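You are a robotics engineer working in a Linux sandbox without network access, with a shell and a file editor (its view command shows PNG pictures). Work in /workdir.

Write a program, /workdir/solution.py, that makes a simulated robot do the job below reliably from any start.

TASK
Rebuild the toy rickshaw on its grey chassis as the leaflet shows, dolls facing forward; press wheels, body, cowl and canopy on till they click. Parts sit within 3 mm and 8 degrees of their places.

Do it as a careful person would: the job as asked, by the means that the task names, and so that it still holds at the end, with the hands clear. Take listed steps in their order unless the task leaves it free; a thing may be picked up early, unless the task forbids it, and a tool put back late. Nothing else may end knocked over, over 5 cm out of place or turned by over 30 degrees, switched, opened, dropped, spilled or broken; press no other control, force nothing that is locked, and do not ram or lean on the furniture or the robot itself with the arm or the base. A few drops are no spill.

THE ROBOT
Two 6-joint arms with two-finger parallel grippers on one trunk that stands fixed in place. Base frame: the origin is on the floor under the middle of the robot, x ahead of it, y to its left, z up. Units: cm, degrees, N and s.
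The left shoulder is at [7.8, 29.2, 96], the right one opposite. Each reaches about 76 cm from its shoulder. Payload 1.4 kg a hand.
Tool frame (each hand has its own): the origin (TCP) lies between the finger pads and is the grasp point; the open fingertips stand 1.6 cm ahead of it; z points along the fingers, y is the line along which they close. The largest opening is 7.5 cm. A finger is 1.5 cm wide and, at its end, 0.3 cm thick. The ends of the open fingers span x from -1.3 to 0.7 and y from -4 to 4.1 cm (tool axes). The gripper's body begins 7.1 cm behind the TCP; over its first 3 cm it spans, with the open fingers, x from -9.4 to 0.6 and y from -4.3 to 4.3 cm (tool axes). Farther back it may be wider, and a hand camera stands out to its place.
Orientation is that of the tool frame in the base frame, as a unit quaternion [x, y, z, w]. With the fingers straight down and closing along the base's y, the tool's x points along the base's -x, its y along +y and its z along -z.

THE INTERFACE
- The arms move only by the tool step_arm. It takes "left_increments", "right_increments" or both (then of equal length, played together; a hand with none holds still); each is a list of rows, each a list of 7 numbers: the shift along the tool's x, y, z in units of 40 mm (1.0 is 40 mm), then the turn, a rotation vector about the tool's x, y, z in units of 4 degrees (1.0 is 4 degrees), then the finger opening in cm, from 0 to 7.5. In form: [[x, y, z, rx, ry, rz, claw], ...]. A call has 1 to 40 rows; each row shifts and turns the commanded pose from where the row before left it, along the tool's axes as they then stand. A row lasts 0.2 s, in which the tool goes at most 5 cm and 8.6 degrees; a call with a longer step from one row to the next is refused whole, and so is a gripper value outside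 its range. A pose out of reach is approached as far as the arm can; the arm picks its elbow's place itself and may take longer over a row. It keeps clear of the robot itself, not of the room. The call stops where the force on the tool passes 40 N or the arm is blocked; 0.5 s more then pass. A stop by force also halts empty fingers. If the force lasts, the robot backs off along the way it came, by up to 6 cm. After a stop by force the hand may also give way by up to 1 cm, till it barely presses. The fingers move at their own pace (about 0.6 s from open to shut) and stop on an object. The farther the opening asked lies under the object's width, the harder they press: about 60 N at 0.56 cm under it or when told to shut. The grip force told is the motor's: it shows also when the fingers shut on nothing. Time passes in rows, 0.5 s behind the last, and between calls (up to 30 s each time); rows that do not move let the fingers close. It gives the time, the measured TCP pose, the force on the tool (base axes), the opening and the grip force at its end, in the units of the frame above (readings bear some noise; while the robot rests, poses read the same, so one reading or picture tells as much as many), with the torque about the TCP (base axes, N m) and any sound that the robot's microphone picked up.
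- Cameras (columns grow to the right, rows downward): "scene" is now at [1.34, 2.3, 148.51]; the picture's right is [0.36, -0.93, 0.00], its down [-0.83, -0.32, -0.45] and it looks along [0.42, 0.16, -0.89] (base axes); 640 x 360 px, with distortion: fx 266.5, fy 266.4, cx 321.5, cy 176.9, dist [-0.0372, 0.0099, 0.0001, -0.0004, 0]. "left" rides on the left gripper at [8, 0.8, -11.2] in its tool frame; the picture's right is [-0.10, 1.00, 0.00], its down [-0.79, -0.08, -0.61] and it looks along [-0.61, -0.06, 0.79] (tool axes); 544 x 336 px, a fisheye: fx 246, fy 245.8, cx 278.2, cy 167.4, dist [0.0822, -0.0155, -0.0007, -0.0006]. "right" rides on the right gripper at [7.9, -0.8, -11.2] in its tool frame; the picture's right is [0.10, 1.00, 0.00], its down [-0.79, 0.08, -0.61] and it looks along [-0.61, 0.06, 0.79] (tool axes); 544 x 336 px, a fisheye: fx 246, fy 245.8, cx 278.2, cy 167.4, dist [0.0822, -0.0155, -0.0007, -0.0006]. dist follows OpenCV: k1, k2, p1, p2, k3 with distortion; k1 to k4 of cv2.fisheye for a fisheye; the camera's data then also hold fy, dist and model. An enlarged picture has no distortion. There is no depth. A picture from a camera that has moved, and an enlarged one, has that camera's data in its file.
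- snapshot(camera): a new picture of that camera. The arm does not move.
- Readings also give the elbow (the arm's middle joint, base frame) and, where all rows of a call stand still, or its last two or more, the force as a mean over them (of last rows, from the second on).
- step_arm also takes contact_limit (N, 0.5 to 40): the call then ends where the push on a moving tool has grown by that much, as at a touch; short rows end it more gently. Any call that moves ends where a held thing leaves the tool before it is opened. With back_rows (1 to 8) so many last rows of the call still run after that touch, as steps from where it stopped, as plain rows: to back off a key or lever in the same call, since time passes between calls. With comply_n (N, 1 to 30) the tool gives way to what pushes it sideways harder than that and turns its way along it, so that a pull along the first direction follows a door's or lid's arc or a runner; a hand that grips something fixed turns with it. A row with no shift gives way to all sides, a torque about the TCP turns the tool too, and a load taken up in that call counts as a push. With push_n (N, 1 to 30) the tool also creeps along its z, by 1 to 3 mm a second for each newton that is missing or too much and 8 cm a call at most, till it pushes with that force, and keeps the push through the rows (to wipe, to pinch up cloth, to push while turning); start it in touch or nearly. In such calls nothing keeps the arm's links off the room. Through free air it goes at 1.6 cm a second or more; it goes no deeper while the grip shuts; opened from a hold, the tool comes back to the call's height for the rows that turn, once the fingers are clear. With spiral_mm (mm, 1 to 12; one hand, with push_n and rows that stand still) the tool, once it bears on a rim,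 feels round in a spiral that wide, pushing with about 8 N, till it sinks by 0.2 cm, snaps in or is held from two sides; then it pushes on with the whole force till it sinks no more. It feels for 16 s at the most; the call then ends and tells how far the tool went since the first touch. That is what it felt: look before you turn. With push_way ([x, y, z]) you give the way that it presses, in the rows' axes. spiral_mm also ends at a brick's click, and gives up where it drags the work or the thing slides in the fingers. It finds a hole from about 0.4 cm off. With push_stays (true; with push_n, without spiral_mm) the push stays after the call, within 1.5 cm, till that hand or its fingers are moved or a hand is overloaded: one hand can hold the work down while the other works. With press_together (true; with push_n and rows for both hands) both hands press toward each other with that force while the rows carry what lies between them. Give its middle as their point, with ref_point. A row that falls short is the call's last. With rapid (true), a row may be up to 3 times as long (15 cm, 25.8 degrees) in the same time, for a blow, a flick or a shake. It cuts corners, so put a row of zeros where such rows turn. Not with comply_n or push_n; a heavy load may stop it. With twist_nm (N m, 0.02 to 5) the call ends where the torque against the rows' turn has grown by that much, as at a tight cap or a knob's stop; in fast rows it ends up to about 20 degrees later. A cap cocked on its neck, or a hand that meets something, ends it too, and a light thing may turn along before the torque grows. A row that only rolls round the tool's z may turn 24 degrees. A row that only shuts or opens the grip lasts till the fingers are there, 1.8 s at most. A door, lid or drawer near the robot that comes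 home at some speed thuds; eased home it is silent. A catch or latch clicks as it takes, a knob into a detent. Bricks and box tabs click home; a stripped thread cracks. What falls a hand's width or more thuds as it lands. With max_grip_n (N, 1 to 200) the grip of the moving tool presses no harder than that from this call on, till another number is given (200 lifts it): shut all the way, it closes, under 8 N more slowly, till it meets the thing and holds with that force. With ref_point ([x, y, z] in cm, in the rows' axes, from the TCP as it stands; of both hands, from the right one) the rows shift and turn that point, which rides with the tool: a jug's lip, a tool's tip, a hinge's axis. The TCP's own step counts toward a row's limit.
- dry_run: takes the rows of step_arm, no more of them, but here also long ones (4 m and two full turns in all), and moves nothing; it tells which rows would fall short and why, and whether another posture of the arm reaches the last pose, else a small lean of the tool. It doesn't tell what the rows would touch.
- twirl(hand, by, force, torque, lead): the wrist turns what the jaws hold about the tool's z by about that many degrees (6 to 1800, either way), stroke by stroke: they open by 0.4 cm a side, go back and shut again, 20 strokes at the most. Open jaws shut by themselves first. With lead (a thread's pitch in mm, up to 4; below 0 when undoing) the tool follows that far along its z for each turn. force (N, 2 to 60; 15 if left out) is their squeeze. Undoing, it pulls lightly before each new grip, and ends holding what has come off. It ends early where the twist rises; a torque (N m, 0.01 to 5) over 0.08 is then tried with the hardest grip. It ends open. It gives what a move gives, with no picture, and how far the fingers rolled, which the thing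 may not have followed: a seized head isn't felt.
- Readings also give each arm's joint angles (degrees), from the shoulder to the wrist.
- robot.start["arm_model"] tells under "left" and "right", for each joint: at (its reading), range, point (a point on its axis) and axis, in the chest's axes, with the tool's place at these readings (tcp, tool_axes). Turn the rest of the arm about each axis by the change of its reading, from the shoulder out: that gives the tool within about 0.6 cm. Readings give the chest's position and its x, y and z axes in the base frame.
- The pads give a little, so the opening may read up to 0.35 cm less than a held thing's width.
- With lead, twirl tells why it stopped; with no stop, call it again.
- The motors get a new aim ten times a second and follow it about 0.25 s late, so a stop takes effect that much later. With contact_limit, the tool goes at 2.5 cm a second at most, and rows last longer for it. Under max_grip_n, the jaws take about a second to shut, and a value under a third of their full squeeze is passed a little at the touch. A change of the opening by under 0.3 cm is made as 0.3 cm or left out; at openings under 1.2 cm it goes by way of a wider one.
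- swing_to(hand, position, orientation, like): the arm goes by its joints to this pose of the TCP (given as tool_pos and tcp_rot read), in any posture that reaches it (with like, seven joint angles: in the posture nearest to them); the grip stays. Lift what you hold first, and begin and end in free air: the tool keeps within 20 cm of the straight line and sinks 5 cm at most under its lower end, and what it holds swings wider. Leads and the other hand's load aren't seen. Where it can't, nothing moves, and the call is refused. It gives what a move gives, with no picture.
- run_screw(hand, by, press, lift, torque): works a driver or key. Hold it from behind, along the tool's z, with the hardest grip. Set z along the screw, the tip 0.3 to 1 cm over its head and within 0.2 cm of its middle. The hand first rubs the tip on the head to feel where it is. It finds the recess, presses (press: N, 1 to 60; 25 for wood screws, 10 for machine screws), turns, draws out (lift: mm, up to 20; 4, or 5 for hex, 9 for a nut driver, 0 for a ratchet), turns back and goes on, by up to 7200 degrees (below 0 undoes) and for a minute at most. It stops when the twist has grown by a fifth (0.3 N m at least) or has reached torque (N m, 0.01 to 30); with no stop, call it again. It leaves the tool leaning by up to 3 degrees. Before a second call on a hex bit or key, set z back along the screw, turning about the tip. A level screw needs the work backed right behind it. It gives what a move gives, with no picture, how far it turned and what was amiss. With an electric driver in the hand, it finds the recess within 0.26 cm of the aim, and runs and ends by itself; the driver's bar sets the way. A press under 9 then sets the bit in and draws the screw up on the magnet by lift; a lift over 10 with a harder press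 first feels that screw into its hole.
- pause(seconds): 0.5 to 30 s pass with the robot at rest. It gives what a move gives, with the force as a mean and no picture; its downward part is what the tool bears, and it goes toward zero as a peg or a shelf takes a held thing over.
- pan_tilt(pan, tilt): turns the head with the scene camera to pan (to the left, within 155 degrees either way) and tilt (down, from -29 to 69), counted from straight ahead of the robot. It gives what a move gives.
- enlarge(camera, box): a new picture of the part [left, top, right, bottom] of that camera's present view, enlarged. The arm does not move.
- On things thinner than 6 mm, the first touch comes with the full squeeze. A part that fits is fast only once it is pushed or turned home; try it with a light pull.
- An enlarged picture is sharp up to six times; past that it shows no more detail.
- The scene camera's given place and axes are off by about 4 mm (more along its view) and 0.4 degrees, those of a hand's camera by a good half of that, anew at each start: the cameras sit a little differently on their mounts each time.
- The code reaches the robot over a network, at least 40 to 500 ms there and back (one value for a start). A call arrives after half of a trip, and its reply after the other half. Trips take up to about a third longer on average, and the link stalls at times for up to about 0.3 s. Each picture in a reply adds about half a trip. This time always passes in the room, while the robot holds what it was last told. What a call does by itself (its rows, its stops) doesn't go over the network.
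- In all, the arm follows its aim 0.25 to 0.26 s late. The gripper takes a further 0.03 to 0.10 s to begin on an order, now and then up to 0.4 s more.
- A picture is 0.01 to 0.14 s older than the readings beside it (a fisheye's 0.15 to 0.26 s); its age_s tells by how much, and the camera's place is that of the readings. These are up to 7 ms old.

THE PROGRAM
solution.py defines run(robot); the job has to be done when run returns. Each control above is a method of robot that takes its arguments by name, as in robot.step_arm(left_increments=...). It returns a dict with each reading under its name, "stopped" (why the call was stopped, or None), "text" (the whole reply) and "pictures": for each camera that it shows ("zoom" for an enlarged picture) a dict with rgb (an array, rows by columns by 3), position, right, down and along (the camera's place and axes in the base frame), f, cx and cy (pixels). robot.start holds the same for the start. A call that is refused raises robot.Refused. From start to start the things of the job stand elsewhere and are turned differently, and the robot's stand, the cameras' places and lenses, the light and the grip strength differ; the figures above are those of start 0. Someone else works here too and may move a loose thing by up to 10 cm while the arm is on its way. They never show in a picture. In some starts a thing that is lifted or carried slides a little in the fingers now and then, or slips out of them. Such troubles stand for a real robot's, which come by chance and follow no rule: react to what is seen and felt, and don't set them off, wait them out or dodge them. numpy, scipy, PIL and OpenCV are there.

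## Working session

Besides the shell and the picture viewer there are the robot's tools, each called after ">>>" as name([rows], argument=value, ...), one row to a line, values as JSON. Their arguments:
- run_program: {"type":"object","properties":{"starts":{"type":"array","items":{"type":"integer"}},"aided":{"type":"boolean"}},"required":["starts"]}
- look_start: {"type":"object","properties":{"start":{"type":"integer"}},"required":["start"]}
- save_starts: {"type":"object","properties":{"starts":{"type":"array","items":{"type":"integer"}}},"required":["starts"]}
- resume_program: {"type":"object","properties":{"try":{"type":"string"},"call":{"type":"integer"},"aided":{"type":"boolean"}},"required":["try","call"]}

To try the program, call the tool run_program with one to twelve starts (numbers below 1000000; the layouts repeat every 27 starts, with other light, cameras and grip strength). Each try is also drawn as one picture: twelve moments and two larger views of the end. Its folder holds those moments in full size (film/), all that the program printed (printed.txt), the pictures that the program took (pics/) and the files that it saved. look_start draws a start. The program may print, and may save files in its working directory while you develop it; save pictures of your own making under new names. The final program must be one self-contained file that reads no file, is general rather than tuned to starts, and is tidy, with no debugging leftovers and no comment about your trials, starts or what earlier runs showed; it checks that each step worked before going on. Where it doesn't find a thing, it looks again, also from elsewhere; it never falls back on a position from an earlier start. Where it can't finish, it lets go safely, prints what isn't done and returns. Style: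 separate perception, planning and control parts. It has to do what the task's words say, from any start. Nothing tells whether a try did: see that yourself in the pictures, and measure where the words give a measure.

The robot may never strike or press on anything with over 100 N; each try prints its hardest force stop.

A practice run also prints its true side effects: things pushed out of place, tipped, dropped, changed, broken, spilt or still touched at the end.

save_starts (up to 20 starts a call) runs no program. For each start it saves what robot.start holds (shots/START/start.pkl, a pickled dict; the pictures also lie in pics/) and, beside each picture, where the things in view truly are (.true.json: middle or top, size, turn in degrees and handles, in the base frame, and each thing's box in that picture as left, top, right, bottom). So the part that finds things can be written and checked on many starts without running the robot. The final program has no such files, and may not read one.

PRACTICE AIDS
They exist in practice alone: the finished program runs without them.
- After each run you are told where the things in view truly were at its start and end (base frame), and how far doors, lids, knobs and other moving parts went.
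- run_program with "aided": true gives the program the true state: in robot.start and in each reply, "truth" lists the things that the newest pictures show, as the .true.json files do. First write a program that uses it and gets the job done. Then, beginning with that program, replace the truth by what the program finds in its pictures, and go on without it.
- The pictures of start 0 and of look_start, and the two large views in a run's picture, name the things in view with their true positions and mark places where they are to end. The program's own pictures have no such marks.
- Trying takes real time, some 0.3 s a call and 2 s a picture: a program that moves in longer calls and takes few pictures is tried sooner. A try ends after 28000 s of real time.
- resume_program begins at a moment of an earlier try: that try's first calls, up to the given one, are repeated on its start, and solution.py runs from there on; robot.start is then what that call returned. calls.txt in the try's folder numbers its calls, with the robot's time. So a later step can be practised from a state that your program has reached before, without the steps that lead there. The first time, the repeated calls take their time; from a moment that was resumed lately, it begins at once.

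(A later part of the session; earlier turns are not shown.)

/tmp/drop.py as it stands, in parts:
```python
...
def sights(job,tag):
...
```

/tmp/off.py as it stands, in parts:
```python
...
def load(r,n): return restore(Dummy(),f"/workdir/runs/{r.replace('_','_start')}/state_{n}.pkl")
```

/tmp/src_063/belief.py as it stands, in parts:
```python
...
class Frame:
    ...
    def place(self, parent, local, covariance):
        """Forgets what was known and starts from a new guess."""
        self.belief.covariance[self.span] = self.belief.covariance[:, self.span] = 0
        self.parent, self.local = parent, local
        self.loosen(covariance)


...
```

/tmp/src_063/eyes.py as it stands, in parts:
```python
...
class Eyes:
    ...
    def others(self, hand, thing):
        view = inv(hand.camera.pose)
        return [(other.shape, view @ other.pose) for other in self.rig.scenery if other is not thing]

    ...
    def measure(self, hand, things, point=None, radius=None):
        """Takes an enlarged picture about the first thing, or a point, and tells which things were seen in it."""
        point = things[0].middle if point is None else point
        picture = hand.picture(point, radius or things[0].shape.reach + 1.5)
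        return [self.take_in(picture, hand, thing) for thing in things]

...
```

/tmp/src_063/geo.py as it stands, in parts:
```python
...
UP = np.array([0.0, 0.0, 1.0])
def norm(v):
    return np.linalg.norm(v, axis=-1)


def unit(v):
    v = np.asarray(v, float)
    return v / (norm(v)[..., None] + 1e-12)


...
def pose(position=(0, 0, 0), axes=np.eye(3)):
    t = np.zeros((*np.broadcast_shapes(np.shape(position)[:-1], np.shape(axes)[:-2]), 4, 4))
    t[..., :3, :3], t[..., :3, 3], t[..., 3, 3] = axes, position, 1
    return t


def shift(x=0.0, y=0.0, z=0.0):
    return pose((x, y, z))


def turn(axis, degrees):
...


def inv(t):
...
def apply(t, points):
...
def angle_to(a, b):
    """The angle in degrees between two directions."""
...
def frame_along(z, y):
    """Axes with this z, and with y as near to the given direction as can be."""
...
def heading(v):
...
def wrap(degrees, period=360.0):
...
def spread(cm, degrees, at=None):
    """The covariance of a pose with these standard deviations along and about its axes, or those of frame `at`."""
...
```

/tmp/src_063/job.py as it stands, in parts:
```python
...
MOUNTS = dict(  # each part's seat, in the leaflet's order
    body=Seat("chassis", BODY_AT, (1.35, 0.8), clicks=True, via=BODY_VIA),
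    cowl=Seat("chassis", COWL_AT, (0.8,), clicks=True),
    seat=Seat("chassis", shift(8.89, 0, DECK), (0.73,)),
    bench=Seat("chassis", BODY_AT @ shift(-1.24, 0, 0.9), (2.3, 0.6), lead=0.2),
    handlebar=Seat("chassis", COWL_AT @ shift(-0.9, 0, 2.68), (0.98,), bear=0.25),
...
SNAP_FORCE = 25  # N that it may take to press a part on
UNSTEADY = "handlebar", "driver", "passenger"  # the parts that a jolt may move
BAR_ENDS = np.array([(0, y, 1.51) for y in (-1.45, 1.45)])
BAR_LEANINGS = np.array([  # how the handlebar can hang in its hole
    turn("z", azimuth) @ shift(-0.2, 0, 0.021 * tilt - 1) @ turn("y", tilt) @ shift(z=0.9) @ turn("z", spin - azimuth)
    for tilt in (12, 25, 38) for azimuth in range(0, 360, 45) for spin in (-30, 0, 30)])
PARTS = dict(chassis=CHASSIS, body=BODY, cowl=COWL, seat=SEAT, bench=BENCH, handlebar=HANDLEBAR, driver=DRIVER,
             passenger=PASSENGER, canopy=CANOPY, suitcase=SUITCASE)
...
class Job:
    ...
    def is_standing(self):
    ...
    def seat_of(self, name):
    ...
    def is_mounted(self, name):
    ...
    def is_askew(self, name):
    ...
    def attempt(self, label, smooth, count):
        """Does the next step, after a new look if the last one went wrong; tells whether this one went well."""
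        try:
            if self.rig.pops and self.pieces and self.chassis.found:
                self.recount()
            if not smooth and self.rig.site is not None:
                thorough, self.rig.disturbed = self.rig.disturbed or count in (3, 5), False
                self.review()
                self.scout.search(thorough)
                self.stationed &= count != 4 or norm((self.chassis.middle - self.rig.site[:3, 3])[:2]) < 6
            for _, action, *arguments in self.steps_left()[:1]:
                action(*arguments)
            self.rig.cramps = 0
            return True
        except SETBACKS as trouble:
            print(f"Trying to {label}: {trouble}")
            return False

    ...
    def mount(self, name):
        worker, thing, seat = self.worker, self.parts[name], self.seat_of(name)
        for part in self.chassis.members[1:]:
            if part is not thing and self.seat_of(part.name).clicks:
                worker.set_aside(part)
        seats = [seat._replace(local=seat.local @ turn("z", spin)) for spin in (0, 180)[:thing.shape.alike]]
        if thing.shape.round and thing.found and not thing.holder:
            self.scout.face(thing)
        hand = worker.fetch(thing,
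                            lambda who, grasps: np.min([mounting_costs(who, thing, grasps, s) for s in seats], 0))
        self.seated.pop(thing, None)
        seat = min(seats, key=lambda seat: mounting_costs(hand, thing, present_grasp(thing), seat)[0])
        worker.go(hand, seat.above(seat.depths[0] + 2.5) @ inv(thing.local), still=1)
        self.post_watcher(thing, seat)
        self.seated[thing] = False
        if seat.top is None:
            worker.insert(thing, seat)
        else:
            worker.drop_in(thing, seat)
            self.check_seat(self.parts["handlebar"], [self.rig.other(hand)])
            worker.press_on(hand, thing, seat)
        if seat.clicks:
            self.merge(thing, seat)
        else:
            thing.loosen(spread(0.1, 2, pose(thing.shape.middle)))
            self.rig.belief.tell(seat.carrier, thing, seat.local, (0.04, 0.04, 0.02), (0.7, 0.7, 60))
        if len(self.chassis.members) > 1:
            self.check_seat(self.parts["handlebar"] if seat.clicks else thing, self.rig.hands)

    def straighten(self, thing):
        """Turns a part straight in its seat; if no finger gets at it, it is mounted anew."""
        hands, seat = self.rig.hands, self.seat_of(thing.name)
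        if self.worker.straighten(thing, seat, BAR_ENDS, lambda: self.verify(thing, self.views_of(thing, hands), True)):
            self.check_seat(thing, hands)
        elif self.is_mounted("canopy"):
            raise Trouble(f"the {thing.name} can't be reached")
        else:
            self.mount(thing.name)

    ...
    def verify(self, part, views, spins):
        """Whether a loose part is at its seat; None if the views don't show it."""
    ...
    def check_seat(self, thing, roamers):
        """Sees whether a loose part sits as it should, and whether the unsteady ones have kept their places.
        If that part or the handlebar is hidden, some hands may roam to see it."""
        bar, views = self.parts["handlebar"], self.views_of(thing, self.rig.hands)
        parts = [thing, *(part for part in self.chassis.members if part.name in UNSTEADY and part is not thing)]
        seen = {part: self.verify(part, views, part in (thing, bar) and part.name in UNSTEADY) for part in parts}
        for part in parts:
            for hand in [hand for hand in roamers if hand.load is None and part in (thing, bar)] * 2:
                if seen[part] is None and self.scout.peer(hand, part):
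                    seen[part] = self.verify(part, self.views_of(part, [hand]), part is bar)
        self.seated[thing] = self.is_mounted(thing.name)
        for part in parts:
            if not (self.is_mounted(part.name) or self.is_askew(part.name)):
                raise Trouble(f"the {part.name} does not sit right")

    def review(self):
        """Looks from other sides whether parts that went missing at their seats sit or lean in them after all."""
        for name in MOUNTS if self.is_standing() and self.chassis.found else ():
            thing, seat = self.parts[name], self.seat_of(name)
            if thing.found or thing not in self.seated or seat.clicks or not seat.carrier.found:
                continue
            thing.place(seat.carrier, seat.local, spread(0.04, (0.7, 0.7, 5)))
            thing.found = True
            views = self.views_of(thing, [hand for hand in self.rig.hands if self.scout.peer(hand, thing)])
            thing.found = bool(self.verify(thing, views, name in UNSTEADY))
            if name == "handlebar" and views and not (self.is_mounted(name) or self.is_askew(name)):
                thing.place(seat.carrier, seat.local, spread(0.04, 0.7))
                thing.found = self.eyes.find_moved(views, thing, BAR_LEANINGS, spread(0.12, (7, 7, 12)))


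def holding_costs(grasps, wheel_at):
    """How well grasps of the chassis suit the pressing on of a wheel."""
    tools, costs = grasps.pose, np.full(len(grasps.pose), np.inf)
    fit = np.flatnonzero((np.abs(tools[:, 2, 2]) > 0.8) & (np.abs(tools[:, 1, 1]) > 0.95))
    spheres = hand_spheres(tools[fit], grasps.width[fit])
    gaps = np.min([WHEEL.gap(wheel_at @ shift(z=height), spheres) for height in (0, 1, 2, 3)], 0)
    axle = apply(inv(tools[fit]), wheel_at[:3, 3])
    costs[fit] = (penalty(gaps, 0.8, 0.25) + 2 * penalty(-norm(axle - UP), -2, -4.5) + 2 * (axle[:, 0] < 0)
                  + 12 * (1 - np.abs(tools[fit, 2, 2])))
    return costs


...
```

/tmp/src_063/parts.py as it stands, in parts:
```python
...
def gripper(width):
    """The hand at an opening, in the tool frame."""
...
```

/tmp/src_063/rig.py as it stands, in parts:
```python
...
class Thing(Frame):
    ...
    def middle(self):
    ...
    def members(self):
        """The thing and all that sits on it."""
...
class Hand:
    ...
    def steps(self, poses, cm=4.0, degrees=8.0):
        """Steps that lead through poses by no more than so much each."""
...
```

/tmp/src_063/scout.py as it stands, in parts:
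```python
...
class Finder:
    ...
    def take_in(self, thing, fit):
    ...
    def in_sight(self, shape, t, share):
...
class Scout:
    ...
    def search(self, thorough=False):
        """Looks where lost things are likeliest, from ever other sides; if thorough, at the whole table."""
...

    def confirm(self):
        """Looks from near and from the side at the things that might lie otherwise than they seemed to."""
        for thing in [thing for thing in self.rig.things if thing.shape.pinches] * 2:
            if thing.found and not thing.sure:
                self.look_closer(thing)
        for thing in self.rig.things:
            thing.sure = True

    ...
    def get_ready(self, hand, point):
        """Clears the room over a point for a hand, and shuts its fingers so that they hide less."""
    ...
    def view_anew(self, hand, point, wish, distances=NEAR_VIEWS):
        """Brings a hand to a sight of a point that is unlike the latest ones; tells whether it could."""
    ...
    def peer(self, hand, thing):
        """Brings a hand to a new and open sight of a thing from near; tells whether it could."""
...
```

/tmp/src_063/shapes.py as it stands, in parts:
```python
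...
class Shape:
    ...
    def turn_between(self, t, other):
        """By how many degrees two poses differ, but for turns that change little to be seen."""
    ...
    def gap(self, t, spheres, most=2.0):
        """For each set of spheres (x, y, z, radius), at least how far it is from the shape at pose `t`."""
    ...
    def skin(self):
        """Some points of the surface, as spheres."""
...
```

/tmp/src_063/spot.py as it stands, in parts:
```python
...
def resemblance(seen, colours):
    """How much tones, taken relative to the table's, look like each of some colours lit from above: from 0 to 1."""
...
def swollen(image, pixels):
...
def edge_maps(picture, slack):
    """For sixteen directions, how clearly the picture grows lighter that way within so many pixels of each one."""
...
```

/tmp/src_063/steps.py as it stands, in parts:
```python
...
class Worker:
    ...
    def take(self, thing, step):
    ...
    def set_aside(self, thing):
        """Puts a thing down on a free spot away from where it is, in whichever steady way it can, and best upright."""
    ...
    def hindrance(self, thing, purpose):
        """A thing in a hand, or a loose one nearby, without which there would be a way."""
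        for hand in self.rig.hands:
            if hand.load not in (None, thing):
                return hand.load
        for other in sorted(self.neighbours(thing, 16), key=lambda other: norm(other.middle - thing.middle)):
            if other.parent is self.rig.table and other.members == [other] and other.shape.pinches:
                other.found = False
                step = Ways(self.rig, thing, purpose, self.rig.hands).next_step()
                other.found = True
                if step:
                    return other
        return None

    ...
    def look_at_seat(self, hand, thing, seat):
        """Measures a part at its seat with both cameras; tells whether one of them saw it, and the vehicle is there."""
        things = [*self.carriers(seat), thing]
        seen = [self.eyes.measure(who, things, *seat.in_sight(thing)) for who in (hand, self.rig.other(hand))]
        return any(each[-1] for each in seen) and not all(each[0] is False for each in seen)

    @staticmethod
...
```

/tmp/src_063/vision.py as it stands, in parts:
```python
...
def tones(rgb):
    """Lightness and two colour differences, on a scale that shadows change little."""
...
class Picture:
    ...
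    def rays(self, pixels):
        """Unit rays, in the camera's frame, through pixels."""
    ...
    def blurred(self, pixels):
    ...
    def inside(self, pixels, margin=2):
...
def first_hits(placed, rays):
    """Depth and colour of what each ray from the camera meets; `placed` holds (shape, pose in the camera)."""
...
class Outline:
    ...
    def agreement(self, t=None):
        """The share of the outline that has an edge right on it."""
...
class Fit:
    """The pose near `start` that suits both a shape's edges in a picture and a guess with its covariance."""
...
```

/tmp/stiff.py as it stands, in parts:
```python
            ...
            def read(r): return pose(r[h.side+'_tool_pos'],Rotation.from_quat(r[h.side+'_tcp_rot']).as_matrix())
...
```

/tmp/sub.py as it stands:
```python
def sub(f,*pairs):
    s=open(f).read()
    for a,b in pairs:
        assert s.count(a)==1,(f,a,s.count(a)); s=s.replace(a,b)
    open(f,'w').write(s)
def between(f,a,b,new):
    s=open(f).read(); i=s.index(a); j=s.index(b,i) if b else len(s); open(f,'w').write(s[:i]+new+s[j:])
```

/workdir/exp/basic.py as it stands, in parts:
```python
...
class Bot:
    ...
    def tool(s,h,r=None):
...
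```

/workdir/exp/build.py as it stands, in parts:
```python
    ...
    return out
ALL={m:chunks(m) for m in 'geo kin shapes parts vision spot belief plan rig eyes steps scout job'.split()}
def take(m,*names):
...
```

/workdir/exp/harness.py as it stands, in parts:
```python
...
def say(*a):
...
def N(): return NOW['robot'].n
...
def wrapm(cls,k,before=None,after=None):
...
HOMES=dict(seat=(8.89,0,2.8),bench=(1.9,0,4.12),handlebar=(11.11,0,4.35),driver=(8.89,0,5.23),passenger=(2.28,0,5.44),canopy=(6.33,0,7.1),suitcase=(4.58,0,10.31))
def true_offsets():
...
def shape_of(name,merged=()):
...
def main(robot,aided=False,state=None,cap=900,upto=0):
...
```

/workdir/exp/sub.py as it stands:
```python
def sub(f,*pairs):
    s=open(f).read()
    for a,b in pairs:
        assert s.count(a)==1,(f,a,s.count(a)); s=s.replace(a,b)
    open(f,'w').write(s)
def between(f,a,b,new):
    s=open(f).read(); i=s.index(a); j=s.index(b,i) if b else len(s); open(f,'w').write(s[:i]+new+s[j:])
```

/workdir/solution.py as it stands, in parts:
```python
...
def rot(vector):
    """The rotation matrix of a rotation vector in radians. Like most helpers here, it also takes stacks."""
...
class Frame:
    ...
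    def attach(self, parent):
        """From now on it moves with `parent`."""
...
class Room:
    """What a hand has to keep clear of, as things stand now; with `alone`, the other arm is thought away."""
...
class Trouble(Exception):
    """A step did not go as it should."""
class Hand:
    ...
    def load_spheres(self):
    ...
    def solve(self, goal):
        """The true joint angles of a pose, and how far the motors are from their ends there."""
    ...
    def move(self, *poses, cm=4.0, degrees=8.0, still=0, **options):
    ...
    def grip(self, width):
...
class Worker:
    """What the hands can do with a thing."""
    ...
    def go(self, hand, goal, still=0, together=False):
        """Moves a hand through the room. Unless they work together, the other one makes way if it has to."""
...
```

```bash
cd /workdir && for r in 83 84 85 86 95 96; do echo "== $r"; grep -E "see [0-9]+ . seat" runs/063_start$r/log.txt | awk '{s=$2 $3 ":"; if($5!="ag") s=s substr($5,1,1); for(i=5;i<=NF;i++){ if($i=="ext"){s=s $(i-1) "/" $(i+1)}}; printf "%s ", s} END{print ""}' | cut -c1-900; done; grep -n "def picture" -A16 src/rig.py; sed -n 17,25p exp/build.py
```

```text
== 83
68r:1.00/11 354l:0.91/13 360r:1.00/7 368r:1.00/11 671l:0.97/13 673l:0.98/13 681l:0.99/11 683l:0.99/11 693l:0.96/13 695l:0.97/14 697l:0.99/14 705l:1.00/9 708l:0.99/9 711l:0.97/9 712r:0.97/7 714l:0.98/5 715r:0.93/6 728l:0.90/9 728r:0.99/8 744r:0.92/8 822l:0.90/8 890r:0.92/7 892l:0.95/4 893r:0.99/7 895l:M0.55/3 896r:0.98/7 901l:0.79/3 902r:0.99/6 937r:0.99/5 985r:0.97/4 1050r:0.90/5 
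== 84
49r:1.00/10 400r:1.00/10 453r:0.97/14 455r:0.96/14 462r:1.00/10 465r:1.00/10 468r:0.95/7 469l:0.96/7 471r:0.95/5 472l:0.95/8 488l:1.00/9 488r:0.93/8 503r:0.92/7 554l:0.93/8 622r:0.99/8 624l:0.86/5 625r:0.96/8 627l:0.93/3 628r:0.86/8 631l:0.93/3 632r:0.95/7 661r:0.97/4 703l:0.89/4 781r:0.94/7 
== 85
79r:1.00/8 95l:0.99/13 110r:1.00/13 513r:1.00/14 515r:1.00/14 520r:0.99/10 524r:0.99/10 527r:0.97/10 528l:0.95/7 530r:0.92/5 531l:0.92/7 545l:0.99/9 545r:0.94/9 560r:0.94/10 601l:0.93/8 670r:0.92/9 672l:0.91/4 673r:0.96/9 675l:0.74/3 676r:0.97/9 681l:0.81/3 682r:0.96/8 716r:0.96/5 782r:0.84/4 850r:M0.38/3 
== 86
83l:0.99/11 99r:1.00/13 522l:0.99/13 524l:0.99/13 529l:0.99/12 531l:0.99/12 539l:0.99/13 541l:1.00/14 543l:1.00/14 548l:1.00/9 551l:0.92/9 554l:0.96/9 555r:0.94/7 557l:0.93/5 558r:0.91/7 575l:0.95/9 575r:0.93/8 588r:0.90/7 652l:0.88/8 721r:0.92/8 723l:0.72/4 724r:0.92/8 726l:0.71/3 727r:0.90/8 732l:0.72/3 733r:0.90/7 787r:0.76/7 855r:0.86/6 909r:0.82/5 
== 95
99r:0.99/10 122l:0.95/14 137r:0.93/12 151r:1.00/11 190l:0.85/13 527r:1.00/14 529r:1.00/14 537r:1.00/9 540r:0.99/9 543r:0.97/7 544l:0.91/5 546r:0.97/5 547l:0.88/5 562r:0.95/9 562l:0.92/7 578r:0.95/10 646l:0.92/8 715r:0.85/7 717l:0.86/5 718r:0.94/7 720l:0.82/3 721r:0.96/7 726l:0.72/3 727r:0.99/8 762r:0.87/7 805l:0.95/7 832r:h0.00/0 842l:0.94/6 912l:0.88/4 
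== 96
64r:1.00/11 465r:1.00/14 467r:0.99/14 473r:0.97/10 477r:0.99/10 481r:0.98/6 482l:0.97/7 486r:0.89/6 487l:0.96/7 492r:0.91/5 493l:0.92/8 509l:0.99/9 509r:0.98/8 523r:0.92/7 591l:M0.05/7 660r:M0.03/8 662l:M0.11/5 663r:M0.05/8 666l:M0.20/3 667r:M0.04/8 672l:M0.30/3 673r:M0.02/7 680l:M0.11/3 681r:M0.05/8 683l:M0.17/3 684r:M0.06/8 689l:M0.12/3 690r:M0.02/7 698l:M0.11/3 699r:M0.06/8 701l:M0.13/3 702r:M0.05/8 705l:M0.21/3 706r:M0.02/7 716l:M0.18/3 717r:M0.05/8 719l:M0.27/3 720r:M0.05/8 725l:M0.31/3 726r:M0.03/7 732l:M0.05/3 733r:M0.03/8 735l:M0.16/3 736r:M0.05/8 741l:M0.18/3 742r:M0.03/7 748l:M0.06/4 749r:M0.03/8 751l:M0.11/3 752r:M0.03/8 757l:M0.22/3 758r:M0.02/7 765l:M0.15/3 766r:M0.03/8 768l:M0.10/3 769r:M0.04/8 774l:M0.07/3 775r:M0.02/7 786l:M0.03/3 787r:M0.08/8 790l:M0.04/3 791r:M0.10/8 796l:M0.01/3 797r:M0.10/6 
160:    def picture(self, point=None, radius=None):
161-        """A picture taken at rest: the whole view, or what lies within `radius` of a point, enlarged."""
162-        if self.joints[2] < 48:
163-            self.rest()
164-        if point is None:
165-            return Picture(self.rig.call("snapshot", camera=self.side)["pictures"][self.side])
166-        local = apply(inv(self.camera.pose), point)
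167-        half = np.clip(1.05 * self.lens.focal[0] * np.arctan(radius / norm(local)), 45, 167)
168-        middle = np.clip(self.lens.pixels(local), half, self.lens.size - half)
169-        box = [int(v) for v in (*(middle - half), *(middle + half))]
170-        return Picture(self.rig.call("enlarge", camera=self.side, box=box)["pictures"]["zoom"])
171-
172-
173-class Rig:
174-    """The robot, and what is believed about it and the things."""
175-
176-    def __init__(self, robot):
SECTIONS=[('Models: geometry and the arms',take('geo')+take('kin')),
 ('Models: the shapes of the things, and how the parts go together',take('shapes')+take('parts')+seat+assembly),
 ('Perception: fitting a known shape to a picture',take('vision')),
 ('Perception: finding things in a picture of the table',take('spot')),
 ('Perception: what is believed about the arms and the things',take('belief')+thing+take('eyes')+finder),
 ('Planning: routes, grasps, views and places',take('plan')+costs),
 ('Control: the arms',take('rig')),
 ('Control: handling a thing, and looking around',take('steps')+take('scout')),
 ('Control: the job',take('job'))]
```

```bash
cd /workdir && cat > src/stray.py <<'E'
import cv2
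import numpy as np
from scipy.sparse import csr_matrix
from geo import *
from spot import *

SIDES = frame_along([(np.sqrt(1 - z * z) * np.cos(2.4 * n), np.sqrt(1 - z * z) * np.sin(2.4 * n), z)
                     for n, z in enumerate(np.linspace(-0.993, 0.993, 140))], UP)  # evenly spread over a ball
ATTITUDES = (pose(axes=SIDES)[:, None] @ turn("z", np.arange(0, 360, 18))).reshape(-1, 4, 4)


def aspects(picture, shape, count=48):
    """For each of the sides, some points of a shape's outline.
    A row holds the place from the middle, the way outward, the number of the colour, and whether that ends there."""
    kinds, rows = np.unique(shape.colours, axis=0, return_inverse=True)[1].ravel(), []
    ahead = pose(axes=frame_along(picture.rays(picture.size / 2), (0, 1, 0))) @ shift(z=28)
    for axes in SIDES:
        outline = Outline(picture, shape, ahead @ pose(axes=axes.T) @ pose(-shape.middle), (), 150)
        chosen = np.searchsorted(np.cumsum(outline.weight) / outline.weight.sum(), (np.arange(count) + 0.5) / count)
        rows.append(np.column_stack([outline.local_point - shape.middle, outline.local_normal,
                                     kinds[shape.owner[outline.index]], outline.rim & outline.distinct])[chosen])
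    return np.array(rows)


class Glance:
    """A picture of the vehicle, made ready for seeking a shape that may lie on it anyhow.
    The vehicle is `at` a pose in the camera's frame; the shape's poses are in the vehicle's frame."""

    def __init__(self, picture, at, known, shape):
        self.picture, self.at, self.known, self.shape = picture, at, known, shape
        scale = picture.focal[0] / norm(apply(at, (7, 0, 3)))
        self.stride, slack = max(2, round(0.08 * shape.reach * scale)), (0.04 + 0.045 * shape.reach) * scale
        edges, explained = edge_maps(picture, slack), np.zeros((8, *picture.size[::-1]), np.float32)
        for outline in (Outline(picture, other, t, known, 3000) for other, t in known):
            ends = np.int32(outline.pixel[:, None] + outline.tangent[:, None] * scale * [[-0.15], [0.15]] + 0.5)
            for way, lines in enumerate(explained):
                cv2.polylines(lines, list(ends[np.abs(wrap(heading(outline.outward) - 22.5 * way, 180)) < 22.5]), 0, 1)
        edges = np.maximum(edges[:8], edges[8:]) * [1 - 0.6 * swollen(each, slack + 0.06 * scale) for each in explained]
        white = np.median(picture.tones[picture.tones[..., 0] >= np.percentile(picture.tones[..., 0], 65)], 0)
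        alike = resemblance(picture.blurred(0.5 * slack) - white, np.unique(shape.colours, axis=0))
        self.layers = np.float32([*edges, *np.moveaxis(alike, -1, 0)])[:, ::self.stride, ::self.stride]

    def templates(self, centre, outlines):
        """For each attitude about a point, the weights of the layers' cells around it; and how many cells far."""
        turned, pixels = (self.at @ ATTITUDES)[:, :3, :3], self.picture.pixels
        rows = outlines[np.argmax(unit(centre) @ turned @ SIDES[:, :, 2].T, 1)]
        points, normals = (rows[..., n:n + 3] @ turned.swapaxes(1, 2) for n in (0, 3))
        on, within, beyond = ((pixels(centre + points + share * self.shape.reach * normals) - pixels(centre))
                              / self.stride for share in (0, -0.1, 0.12))
        layers = np.hstack([np.rint(heading(beyond - on) / 22.5) % 8, 8 + rows[..., 6], 8 + rows[..., 6]]).astype(int)
        weights = np.hstack([np.ones(rows.shape[:2]), np.full(rows.shape[:2], 0.5), -0.5 * rows[..., 7]])
        offsets = np.rint(np.hstack([on, within, beyond])).astype(int)
        rim = np.abs(offsets).max()
        sizes = len(self.layers), 2 * rim + 1, 2 * rim + 1
        columns = np.ravel_multi_index((layers, offsets[..., 1] + rim, offsets[..., 0] + rim), sizes)
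        matrix = np.float32(weights / rows.shape[1]).ravel(), columns.ravel(), np.arange(len(rows) + 1) * len(weights.T)
        return csr_matrix(matrix, (len(rows), np.prod(sizes))), rim

    def support(self, middles, outlines):
        """For each attitude at each of some places near each other, how much the picture speaks for it."""
        middles, picture = apply(self.at, middles), self.picture
        templates, rim = self.templates(middles.mean(0), outlines)
        pixels = picture.pixels(middles)
        cells = np.rint(np.clip(pixels, 0, picture.size - self.stride) / self.stride).astype(int)
        cells, which = np.unique(cells, axis=0, return_inverse=True)
        windows = sliding_window_view(np.pad(self.layers, ((0, 0), (rim, rim), (rim, rim))), (2 * rim + 1,) * 2, (1, 2))
        windows = np.moveaxis(windows[:, cells[:, 1], cells[:, 0]], 1, -1).reshape(-1, len(cells))
        behind = norm(middles) - first_hits(self.known, unit(middles))[0]
        shown = np.clip(1 - behind / self.shape.reach, 0.3, 1) * picture.inside(pixels)
        return (templates @ windows - 0.15)[:, which.ravel()] * np.float32(shown)


def stray_guesses(glances, shape, bearers):
    """Likely and unlike poses of a shape that lies on the vehicle or leans on it.
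    `bearers` holds the shapes and poses of the vehicle and of what sits on it."""
    def gaps(points, most):
        spheres = np.concatenate([points, np.zeros((*points.shape[:-1], 1))], -1)
        return np.concatenate([np.min([other.gap(t, some, most) for other, t in bearers], 0)
                               for some in np.array_split(spheres, 1 + points.size // 15000)])

    low, high = bearers[0][0].low - [1.5, 1, -0.3], bearers[0][0].high + [1.5, 1, 2 + shape.reach]
    grid = np.mgrid[tuple(slice(a, b, 0.12 * shape.reach) for a, b in zip(low, high))].reshape(3, -1).T
    room = gaps(grid[:, None], shape.reach)
    grid, outlines, found = grid[(room > 0.1) & (room < 0.8 * shape.reach)], aspects(glances[0].picture, shape), []
    zones = np.unique((grid - low) // (2.2 * shape.reach), axis=0, return_inverse=True)[1].ravel()
    for middles in (grid[zones == zone] for zone in np.unique(zones)):
        merits = sum(glance.support(middles, outlines) for glance in glances) / len(glances)
        found.append((merits.max(1), pose(middles[merits.argmax(1)]) @ ATTITUDES @ pose(-shape.middle)))
    merits, poses = map(np.concatenate, zip(*found))
    best, unlike = np.argsort(-merits)[:500], []
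    unpegged = shape.skin[shape.skin[:, 2] > -0.1][::3, :3]
    misfit = np.maximum(np.abs(gaps(apply(poses[best], unpegged), 1)) - 0.25, 0)
    for t in poses[best[np.argsort(0.3 * misfit - merits[best])]]:
        if len(unlike) < 16 and all(shape.turn_between(t, other) > 25 or norm(apply(t - other, shape.middle)) > 0.7
                                    for other in unlike):
            unlike.append(t)
    return unlike


def find_stray(views, shape, bearers):
    """Seeks a shape on the vehicle in some pictures, each with the vehicle's pose and the known things in it.
    Gives its pose on the vehicle and that pose's covariance, or None."""
    found = []
    for t in stray_guesses([Glance(*view, shape) for view in views], shape, bearers):
        for cm, degrees in ((0.3, 12), (0.15, 6)):
            covariance, sums = spread(cm, degrees, pose(shape.middle)), np.zeros(2)
            for picture, at, known in views:
                fit = Fit(picture, shape, at @ t, covariance + spread(0.03, 0.5), known, at @ t, 0.7 * cm)
                t, covariance = inv(at) @ fit.pose, np.linalg.inv(fit.stiffness + 0.2 * fit.information)
                sums += fit.extent * fit.agreement, fit.extent
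        found.append((sums[0] - 0.42 * sums[1], t, covariance + spread(0.1, 3, pose(shape.middle))))
    merit, *stray = max(found, key=lambda entry: entry[0])
    return stray if merit > shape.reach else None
E
cat > /tmp/t64.py <<'E'
exec(open('/tmp/off.py').read())
import time, cv2, stray
from stray import *
cv2.setNumThreads(1)
OFF=dict(driver=(-2.7,4.6,-5.3),seat=(-.3,-1.25,.4),handlebar=(-6.4,-.6,-1.6),suitcase=(-1.4,.75,-5.8))
def views_of(path,n=4):
    S=pickle.load(open(path,'rb')); out=[]
    ch=shape_of('chassis',S['merged'])
    for v in S['views'][:n]:
        known=[(ch if k=='chassis' else gripper(round(v['widths'][k[5:]],2)) if k.startswith('tool') else shape_of(k),t) for k,t,_ in v['known']]
        out.append((v['pic'],v['at'],known))
    v=S['views'][0]
    return out,[(ch if k=='chassis' else shape_of(k),inv(v['at'])@t) for k,t,_ in v['known'] if k in('chassis','bench')]
if __name__=='__main__':
  for case in sys.argv[1:]:
    tag,names=case.split(':'); V,on=views_of(f'/workdir/runs/064_start96/set_{tag}.pkl')
    for name in names.split(','):
        t0=time.time(); sh=PARTS[name]; r=find_stray(V,sh,on)
        if r:
            T=r[0]; os_=[Outline(p,sh,at@T,k).search(4) for p,at,k in V]; e=sum(o.weight.sum() for o in os_); a=sum(o.weight.sum()*o.agreement() for o in os_)
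            print(tag,name,f'{time.time()-t0:.0f}s ag {a/e:.2f} ext {e:.0f} err {(apply(T,sh.middle)-HOMES[name]-OFF.get(name,0)).round(1)} tilt {angle_to(T[:3,2],UP):.0f}')
            on.append((sh,T)); [k.append((sh,at@T)) for _,at,k in V]
        else: print(tag,name,f'{time.time()-t0:.0f}s none')
  import resource; print('MB',resource.getrusage(resource.RUSAGE_SELF).ru_maxrss//1024)
E
python /tmp/t64.py a:canopy,seat,driver,handlebar b:seat,handlebar & python /tmp/t64.py c:suitcase,seat,handlebar,passenger d:suitcase,seat,driver,handlebar; wait
```

```text
a canopy 12s none
a seat 13s ag 0.87 ext 41 err [0.1 0.  0. ] tilt 20
a driver 14s none
a handlebar 18s none
b seat 15s ag 0.77 ext 42 err [0.1 0.1 0. ] tilt 20
b handlebar 20s ag 0.71 ext 32 err [-0.2 -0.   0.1] tilt 67
MB 913
c suitcase 16s ag 0.80 ext 88 err [0.  0.  0.1] tilt 40
c seat 12s ag 0.93 ext 44 err [ 0.1  0.  -0. ] tilt 20
c handlebar 14s ag 0.63 ext 22 err [ 0.  -0.   0.1] tilt 68
c passenger 17s none
d suitcase 18s ag 0.81 ext 95 err [ 0.1 -0.   0.1] tilt 42
d seat 15s ag 0.89 ext 41 err [ 0.1 -0.   0. ] tilt 20
d driver 15s ag 0.76 ext 52 err [-0.  0. -0.] tilt 92
d handlebar 17s ag 0.38 ext 21 err [-0.1 -0.2 -0.2] tilt 51
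MB 727
```

```bash
cd /workdir && python - <<'E'
exec(open('/tmp/sub.py').read())
sub('src/stray.py',("for cm, degrees in ((0.3, 12), (0.15, 6)):","for cm, degrees, slack in ((0.3, 12, 0.2), (0.15, 6, 0.1), (0.04, 1.5, 0.06)):"),("at @ t, 0.7 * cm)","at @ t, slack)"))
sub('src/scout.py',("from spot import *\n","from spot import *\nfrom stray import *\n"),
('''    def confirm(self):
''','''    def rummage(self, vehicle, things):
        """Seeks lost things on the vehicle and against it, in pictures from some sides."""
        views = []
        for hand in self.rig.hands * 2 if things else ():
            self.get_ready(hand, vehicle.middle)
            if self.view_anew(hand, vehicle.middle, lambda sights: 10 * (sights[:, 2] + 0.87) ** 2, (23, 27, 32)):
                picture = hand.picture(vehicle.middle, 10)
                if self.eyes.take_in(picture, hand, vehicle):
                    views.append((picture, inv(hand.camera.pose) @ vehicle.pose, self.eyes.others(hand, None)))
        for thing in sorted(things, key=lambda thing: -thing.shape.reach) if views[1:] else ():
            bearers = [(part.shape, inv(vehicle.pose) @ part.pose) for part in vehicle.members]
            stray = find_stray(views, thing.shape, bearers)
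            if stray:
                thing.place(vehicle, *stray)
                thing.found = thing.sure = True
                for _, at, known in views:
                    known.append((thing.shape, at @ thing.local))

    def confirm(self):
'''))
sub('src/steps.py',('''        """Measures a part at its seat with both cameras; tells whether one of them saw it, and the vehicle is there."""
        things = [*self.carriers(seat), thing]
        seen = [self.eyes.measure(who, things, *seat.in_sight(thing)) for who in (hand, self.rig.other(hand))]
        return any(each[-1] for each in seen) and not all(each[0] is False for each in seen)
''','''        """Measures a part at its seat with both cameras; tells whether one saw it, and what carries it is there."""
        carriers = self.carriers(seat)
        seen = [self.eyes.measure(who, [*carriers, thing], *seat.in_sight(thing))
                for who in (hand, self.rig.other(hand))]
        missed = [carrier for carrier, own, other in zip(carriers, *seen) if own is other is False]
        for carrier in set(missed) & set(carriers[1:]):
            carrier.found = False
        return any(each[-1] for each in seen) and not missed
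'''),
("            if other.parent is self.rig.table and other.members == [other] and other.shape.pinches:","            if other.members == [other] and other.shape.pinches:"))
between('src/job.py','BAR_LEANINGS = np.array','PARTS = dict(','')
sub('src/job.py',('''                self.review()
                self.scout.search(thorough)
''','''                self.review()
                self.rummage(10)
                self.scout.search(thorough)
                self.rummage(np.inf)
'''),
('''        for part in self.chassis.members[1:]:
            if part is not thing and self.seat_of(part.name).clicks:
                worker.set_aside(part)
''','''        self.clear_strays(thing)
'''),
('''    def straighten(self, thing):
''','''    def clear_strays(self, thing):
        """Puts aside, from the top down, what lies on the vehicle out of its seat; but the last if it is this thing."""
        strays = {each for part in self.chassis.members[1:] for each in part.members
                  if not (self.is_mounted(part.name) or self.is_askew(part.name))}
        for part in sorted(strays, key=lambda part: -part.middle[2]):
            strays.remove(part)
            if strays or part is not thing:
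                self.worker.set_aside(part)

    def straighten(self, thing):
'''),
('''        parts = [thing, *(part for part in self.chassis.members if part.name in UNSTEADY and part is not thing)]
        seen = {part: self.verify(part, views, part in (thing, bar) and part.name in UNSTEADY) for part in parts}
''','''        parts = [thing, *(part for part in self.chassis.members if part.name in UNSTEADY and part is not thing)]
        seen = {part: self.verify(part, views, part in (thing, bar) and part.name in PEGGED) for part in parts}
'''),
('''UNSTEADY = "handlebar", "driver", "passenger"  # the parts that a jolt may move
''','''PEGGED = "handlebar", "driver", "passenger"  # the parts that are free to turn in their seats
UNSTEADY = "seat", *PEGGED  # the parts that a jolt may move
'''))
s=open('src/job.py').read()
a=s.index('    def review(self):'); b=s.index('def holding_costs')
s=s[:a]+'''    def review(self):
        """Looks from other sides whether parts that went missing at their seats sit in them after all."""
        for name in MOUNTS if self.is_standing() and self.chassis.found else ():
            thing, seat = self.parts[name], self.seat_of(name)
            if not seat.carrier.found:
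                thing.found &= thing.parent is not seat.carrier
            elif thing in self.seated and not (thing.found or seat.clicks):
                thing.place(seat.carrier, seat.local, spread(0.04, (0.7, 0.7, 5)))
                thing.found = True
                views = self.views_of(thing, [hand for hand in self.rig.hands if self.scout.peer(hand, thing)])
                thing.found = bool(self.verify(thing, views, name in PEGGED))

    def rummage(self, within):
        """Seeks on the vehicle the lost parts that were last seen within so many cm of it."""
        if self.is_standing() and self.chassis.found:
            self.scout.rummage(self.chassis, [thing for thing in self.scout.lost if thing.name in MOUNTS
                                              and norm((thing.middle - self.chassis.middle)[:2]) < within])


'''+s[b:]
open('src/job.py','w').write(s)
sub('exp/build.py',("vision spot belief","vision spot stray belief"),(" ('Perception: what is believed"," ('Perception: finding a part that lies astray on the vehicle',take('stray')),\n ('Perception: what is believed"))
E
sed -n 26,45p exp/build.py; grep -n "def between" -A4 /tmp/sub.py; sed -n 15,28p src/job.py; grep -n "def pose" -A4 src/belief.py | head -12; cat /tmp/stub.py; grep -n "^def main" -A25 exp/harness.py; grep -n "for cls\|for name in\|wrapm\|Scout" exp/harness.py | cut -c1-220
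for r in 83 84 85 86 95; do grep -E "see [0-9]+ . bench" runs/063_start$r/log.txt | tail -12 | awk '{s=$2 $3 ":"; if($5!="ag") s=s substr($5,1,1); for(i=5;i<=NF;i++){ if($i=="ext"){s=s $(i-1) "/" $(i+1)}}; printf "%s ", s} END{print ""}' | cut -c1-900; done
```

```text
 ('Control: the job',take('job'))]
HEAD='''"""Builds the toy rickshaw on its chassis, in the order of its leaflet.

The hands' cameras find every part by fitting a model of its shape to their pictures. One Kalman filter holds the poses
of the things together with the errors of the arms, so a part is always placed relative to its seat as that is seen.
One hand holds the chassis while the other presses the wheels on. Then the vehicle is stood on the table, and for each
further part one hand mounts it while the other watches. Each step is checked by sight, force or sound; after a mishap
the robot looks around again and repeats what is undone.

Lengths are in cm, angles in degrees and forces in N. A pose is a 4 x 4 matrix.
"""
import functools
import itertools
from collections import Counter, namedtuple

import cv2
import numpy as np
from numpy.lib.stride_tricks import sliding_window_view
from scipy.ndimage import gaussian_filter, gaussian_filter1d, grey_dilation, maximum_filter1d
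from scipy.spatial import ConvexHull, cKDTree
6:def between(f,a,b,new):
7-    s=open(f).read(); i=s.index(a); j=s.index(b,i) if b else len(s); open(f,'w').write(s[:i]+new+s[j:])
    cowl=Seat("chassis", COWL_AT, (0.8,), clicks=True),
    seat=Seat("chassis", shift(8.89, 0, DECK), (0.73,)),
    bench=Seat("chassis", BODY_AT @ shift(-1.24, 0, 0.9), (2.3, 0.6), lead=0.2),
    handlebar=Seat("chassis", COWL_AT @ shift(-0.9, 0, 2.68), (0.98,), bear=0.25),
    driver=Seat("seat", shift(z=1.99), (0.8,), lead=0.25, fall=0.15),
    passenger=Seat("bench", shift(z=1.3), (0.8,), lead=0.3, fall=0.15),
    canopy=Seat("chassis", CANOPY_AT, (2.3, 0.39), clicks=True, lead=-0.25, flank=(-3.2, 0, 4), top=(-2, 0, 5.61)),
    suitcase=Seat("chassis", CANOPY_AT @ shift(-1.75, 0, 5.61), (0.8,), fall=0.2))
SNAP_FORCE = 25  # N that it may take to press a part on
PEGGED = "handlebar", "driver", "passenger"  # the parts that are free to turn in their seats
UNSTEADY = "seat", *PEGGED  # the parts that a jolt may move
BAR_ENDS = np.array([(0, y, 1.51) for y in (-1.45, 1.45)])
PARTS = dict(chassis=CHASSIS, body=BODY, cowl=COWL, seat=SEAT, bench=BENCH, handlebar=HANDLEBAR, driver=DRIVER,
             passenger=PASSENGER, canopy=CANOPY, suitcase=SUITCASE)
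70:    def pose(self):
71-        return self.local if self.parent is None else self.parent.pose @ self.local
72-
73-    def slope(self):
74-        slope = np.zeros((6, len(self.belief.covariance)))
import sys; sys.path.insert(0,'/workdir/exp')
import harness
def run(robot):
    harness.main(robot, cap=1400)
201:def main(robot,aided=False,state=None,cap=900,upto=0):
202-    NOW['cap']=cap
203-    if upto: NOW.update(upto=upto,raws=raws(os.path.dirname(state))); NOW['from']=os.path.dirname(state)
204-    import cv2; cv2.setNumThreads(1)
205-    instrument()
206-    if aided: cheat()
207-    if state: job=restore(robot,state)
208-    else: job=NOW['job']=Job(Counting(robot)); job.merged=[]
209-    try: job.run()
210-    except Enough: say('PRINT',N(),'ENOUGH')
211-    except Exception: say(traceback.format_exc()); raise
212-    say('END',N(),job.rig.reply['clock'],round(time.process_time()))
213-def raws(run):
214-    out={}
215-    with open(run+'/raw.pkl','rb') as f:
216-        while True:
217-            try: n,k,a,r=pickle.load(f); out[n]=(k,a,r)
218-            except EOFError: return out
50:def wrapm(cls,k,before=None,after=None):
85:        wrapm(Worker,k,before=lambda s,th,st,k=k:say(' ',k,N(),th.name,st.hand.side,'w',round(st.width,2),'at',apply(st.grasp,(0,0,1.52)),'z',st.grasp[:3,2],'x',st.grasp[:3,0],'' if st.place is None else st.place[:3,3
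86:    wrapm(Hand,'grip',after=lambda h,r,w,**k:say('    grip',N(),h.side,round(w,2),'->',h.width,h.rig.reply[h.side+'_gripper_force'],h.force))
87:    wrapm(Worker,'view',after=lambda s,r,h,*a,**k:say('    view',N(),h.side,r,h.camera.pose[:3,3]))
88:    wrapm(Hand,'creep',after=lambda h,r,goal,*a,**k:r or say('    BLOCKED',N(),h.side,tw(inv(goal)@h.tool.pose),h.force))
90:    wrapm(Worker,'push_home',before=pushing,after=lambda s,r,th,seat,*a:(NOW.pop('push'),say('    pushed',N(),r)))
95:    wrapm(Rig,'drive',after=drove)
96:    wrapm(Job,'merge',before=lambda s,th,seat:s.merged.append((th.name,seat.local)))
100:    wrapm(Job,'merge',before=settled)
111:    wrapm(Eyes,'fit',after=lambda s,r,*a,**k:NOW.setdefault('vfits',[]).append(r))
112:    wrapm(Eyes,'take_in',before=lambda *a:len(NOW.get('vfits',[]))>50 and NOW['vfits'].clear(),after=lambda s,r,pic,hand,th:note(s.rig,hand,[th],pic))
113:    wrapm(Eyes,'find_moved',after=lambda s,r,v,th,*a:say('    MOVED',N(),th.name,r,tw(inv(NOW['job'].chassis.pose)@th.pose@pose(th.shape.middle)),true_offsets()))
114:    wrapm(Eyes,'rate',after=lambda s,r,*a:say('    rate',N(),r))
115:    wrapm(Worker,'look_at_seat',after=lambda s,r,h,th,seat:th.name=='handlebar' and not th.holder and say('    BAR',N(),r,round(seat.spin(th),1),'tip',apply(inv(seat.pose)@h.tool.pose,FINGERTIP),true_offsets()))
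116:    wrapm(Worker,'look_at_seat',after=lambda s,r,h,th,seat:th.name=='canopy' and say('    CANOPY',N(),tw(inv(seat.pose)@th.pose),true_offsets()))
117:    for k in('let_down','get_free','make_way'): wrapm(Worker,k,before=lambda s,x,*a,k=k:say('   ',k,N(),getattr(x,'side',None) or x.name))
122:    wrapm(Job,'attempt',before=attempt)
124:    wrapm(C.Finder,'__init__',after=lambda s,r,eyes,hand,p:(say('  LOOK',N(),hand.side,p,'cpu',round(time.process_time())),NOW.update(finder=s,look=(N(),NOW['robot'].truth))))
125:    wrapm(C.Finder,'go_through',after=lambda s,r:say('   lost',*[t.name for t in s.rig.things if not t.found],'level',round(s.rig.level,2)) or keep(s))
129:    wrapm(C.Finder,'enter',after=lambda s,r,th,*a:say('    FOUND',N(),th.name,th.middle,'z',th.pose[:3,2]))
130:    wrapm(C.Finder,'recognise',before=lambda s,th,*a:NOW.update(sought=th.name))
131:    wrapm(C.Overview,'traces',after=lambda s,r,sh,*a:say('    trace','tray' if sh is TRAY else 'leaflet',*[f'{m:.2f}' for m,_ in r]))
136:    wrapm(C.Overview,'proof',before=lambda *a:NOW.update(proofs=[]),after=lambda s,r,pic,sh,g,*a:say('    proof',N(),NOW['sought'],('OK' if r.sure else 'UNSURE') if r else 'no',*[f'{100*m:.0f}/{100*f.agreement:.0f}' 
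140:    wrapm(C.Scout,'search',after=lambda s,r,*a:compare(s.rig))
141:    wrapm(C.Scout,'face',after=lambda s,r,*a:compare(s.rig))
200:    Scout.survey,Scout.find=survey,find
779r:0.94/5 822l:M0.33/4 890r:0.92/9 937r:0.91/9 939l:0.56/12 940r:0.96/8 942l:M0.51/10 943r:0.93/6 948l:M0.43/10 949r:0.91/6 985r:0.95/4 1050r:0.85/2 
539l:0.95/5 554l:0.85/9 622r:0.76/8 661r:0.93/9 663l:0.81/9 664r:0.94/8 666l:0.73/6 667r:0.90/6 669l:0.80/6 670r:0.91/6 703l:M0.15/2 781r:M0.07/2 
588r:0.99/9 601l:0.61/6 670r:0.92/5 716r:0.98/3 718l:0.66/12 719r:0.83/3 721l:0.61/10 722r:0.75/3 727l:0.60/10 728r:0.68/2 782r:0.89/3 850r:M0.00/5 
620l:0.97/7 652l:0.86/9 721r:0.58/8 787r:0.92/3 789l:0.64/12 790r:0.83/3 793l:M0.53/10 794r:0.68/3 799l:0.62/10 800r:0.69/3 855r:0.93/2 909r:h0.00/0 
715r:0.88/5 762r:0.96/9 764l:0.78/9 765r:0.98/9 767l:0.69/7 768r:0.96/5 773l:0.70/7 774r:0.96/5 805l:0.78/3 832r:h0.00/0 842l:0.76/2 912l:M0.24/4 
```

```bash
cd /workdir && python - <<'E'
exec(open('/tmp/sub.py').read())
sub('exp/build.py',("from scipy.spatial import ConvexHull, cKDTree","from scipy.sparse import csr_matrix\nfrom scipy.spatial import ConvexHull, cKDTree"))
sub('exp/harness.py',("    wrapm(C.Scout,'face',after=","    wrapm(C.Scout,'rummage',after=lambda s,r,v,ths:ths and say('  RUMMAGE',N(),*[f\"{t.name} {(apply(t.local,t.shape.middle)-HOMES[t.name]).round(1)} t{angle_to(t.local[:3,2],UP):.0f}\" if t.found else t.name+' none' for t in ths],'| true',true_offsets()))\n    wrapm(C.Scout,'face',after="))
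E
cat > /tmp/sab.py <<'E'
import sys; sys.path.insert(0,'/workdir/exp')
import harness
from harness import *
PLAN=%PLAN%
def sabotage(seed):
    rnd=np.random.default_rng(seed); insert0=Worker.insert
    todo=dict(PLAN) if isinstance(PLAN,dict) else {n:None for n in rnd.choice(['seat','bench','handlebar','handlebar','driver','passenger','suitcase'],PLAN,replace=False)}
    def insert(w,th,seat):
        if th.name not in todo: return insert0(w,th,seat)
        where=todo.pop(th.name); job=NOW['job']; ch,hand=job.chassis,th.holder
        home=apply(inv(ch.pose)@seat.pose,th.shape.middle)
        for _ in range(300):
            x,y=where or (home[0]+rnd.normal(0,.7)-(rnd.choice([0,5.6]) if th.name=='handlebar' else 0),rnd.normal(0,.5))
            R=pose(axes=rot(rnd.normal(0,np.radians(12),3)))@inv(ch.pose)@pose(axes=seat.pose[:3,:3]); R[:3,3]=0
            for z in np.arange(2,15,.2):
                T=ch.pose@shift(x,y,z)@R@pose(-th.shape.middle); tool=T@inv(th.local)
                if Room(hand).gaps(tool,hand.width+1.2,hand.load_spheres())>.35: break
            if z<home[2]+3.5 and hand.solve(tool)[1]>4: break
        w.go(hand,shift(z=4)@tool,still=1); hand.move(tool,cm=1,still=2)
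        th.attach(job.rig.table); th.found=False; hand.grip(hand.width+1.2); hand.move(shift(z=5)@hand.tool.pose,cm=1.5)
        hand.picture(ch.middle,10); say('PRINT SABOTAGE',N(),th.name,true_offsets())
        raise Trouble('sabotage')
    Worker.insert=insert
def run(robot):
    sabotage(int(abs(robot.start['right_tool_pos'][0])*1000))
    harness.main(robot,%ARGS%)
E
sed "s|%PLAN%|{'passenger':None}|; s|%ARGS%|state='/workdir/runs/063_start96/state_576.pkl',cap=1500|" /tmp/sab.py > solution.py; cat exp/lg.sh
```

```text
# lg.sh RUN_START [from to]  summary, or the full log between two calls
f=/workdir/runs/${1/_/_start}/log.txt
if [ -z "$2" ]; then echo "== $1"; grep -E "CHECKPOINT|PRINT|STOP|SOUND|MISSED|BLOCKED|SHORT|Error|END|CHEAT|  put |hand_over|pushed.*False" $f | sed -E 's/CHECKPOINT/CP/; s/ clock.*//; s/ +/ /g; s/ at \[.*//; s/ ag .*//; s/Trying to [^:]*://; s/PRINT/!!/' | cut -c1-${W:-70} | awk '{printf "%s%s",($1=="CP"?"\n":" |"),$0}' | cut -c1-${L:-600}; echo
else awk -v a=$2 -v b=$3 '{for(i=1;i<=NF&&i<5;i++) if($i ~ /^[0-9]+$/){n=$i;break}; if(n>=a&&n<=b) print}' $f | sed -E 's/ +/ /g; s/\[ /[/g; s/ \]/]/g' | cut -c1-${W:-170}; fi
```

>>> resume_program(try="063_start96", call=576, aided=true)

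```text
start 96: the program ran to its end; ended at 1712 s after 349 calls; force stops 0; side effects: none; picture: runs/065_start96/film.png
truly, at the start (base frame, cm): rickshaw chassis middle [49.6, 18.4, 75.0], turned -14.0 degrees; rear bench middle [60.6, 44.4, 76.4], turned -81.0 degrees; passenger doll middle [61.8, 36.5, 76.4], turned -81.0 degrees; driver seat middle [47.6, -3.0, 76.0], turned -92.0 degrees; driver doll middle [60.6, -10.5, 76.4], turned 57.0 degrees; handlebar middle [44.9, -20.7, 75.7], turned -61.0 degrees; toy suitcase middle [50.4, -21.5, 75.2], turned -119.0 degrees; rickshaw wheel middle [49.0, 54.3, 74.9], turned -81.0 degrees; rickshaw wheel middle [50.0, 47.3, 74.9], turned -81.0 degrees; rickshaw wheel middle [51.1, 40.4, 74.9], turned -81.0 degrees; rickshaw wheel middle [52.2, 33.5, 74.9], turned -81.0 degrees; rear body middle [59.1, 53.9, 76.0], turned -81.0 degrees; front cowl middle [57.7, -4.6, 75.7], turned -92.0 degrees; rickshaw canopy middle [57.2, -20.4, 77.6], turned 88.0 degrees; cream parts tray middle [56.3, 44.8, 74.7], turned -81.0 degrees; white parts tray middle [52.5, -14.3, 74.8], turned -92.0 degrees
truly, at the end (base frame, cm): rickshaw chassis middle [45.0, 10.2, 76.0], turned -179.0 degrees; rear bench middle [50.7, 10.3, 79.1], turned -178.0 degrees; passenger doll middle [47.4, 9.5, 78.4], turned -81.0 degrees; driver seat middle [43.9, 10.2, 77.8], turned -178.0 degrees; driver doll middle [43.7, 10.2, 80.2], turned -178.0 degrees; handlebar middle [41.6, 10.1, 79.4], turned 0.0 degrees; toy suitcase middle [50.4, -21.5, 75.2], turned -119.0 degrees; rickshaw wheel middle [38.0, 11.0, 75.7], turned 1.0 degrees; rickshaw wheel middle [38.0, 9.0, 75.7], turned 1.0 degrees; rickshaw wheel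 middle [49.7, 13.3, 75.7], turned -179.0 degrees; rickshaw wheel middle [49.9, 7.2, 75.7], turned 1.0 degrees; rear body middle [49.2, 10.3, 77.8], turned -179.0 degrees; front cowl middle [39.5, 10.1, 77.6], turned -179.0 degrees; rickshaw canopy middle [57.2, -20.4, 77.6], turned 88.0 degrees; cream parts tray middle [56.3, 44.8, 74.7], turned -81.0 degrees; white parts tray middle [52.5, -14.3, 74.8], turned -92.0 degrees
```

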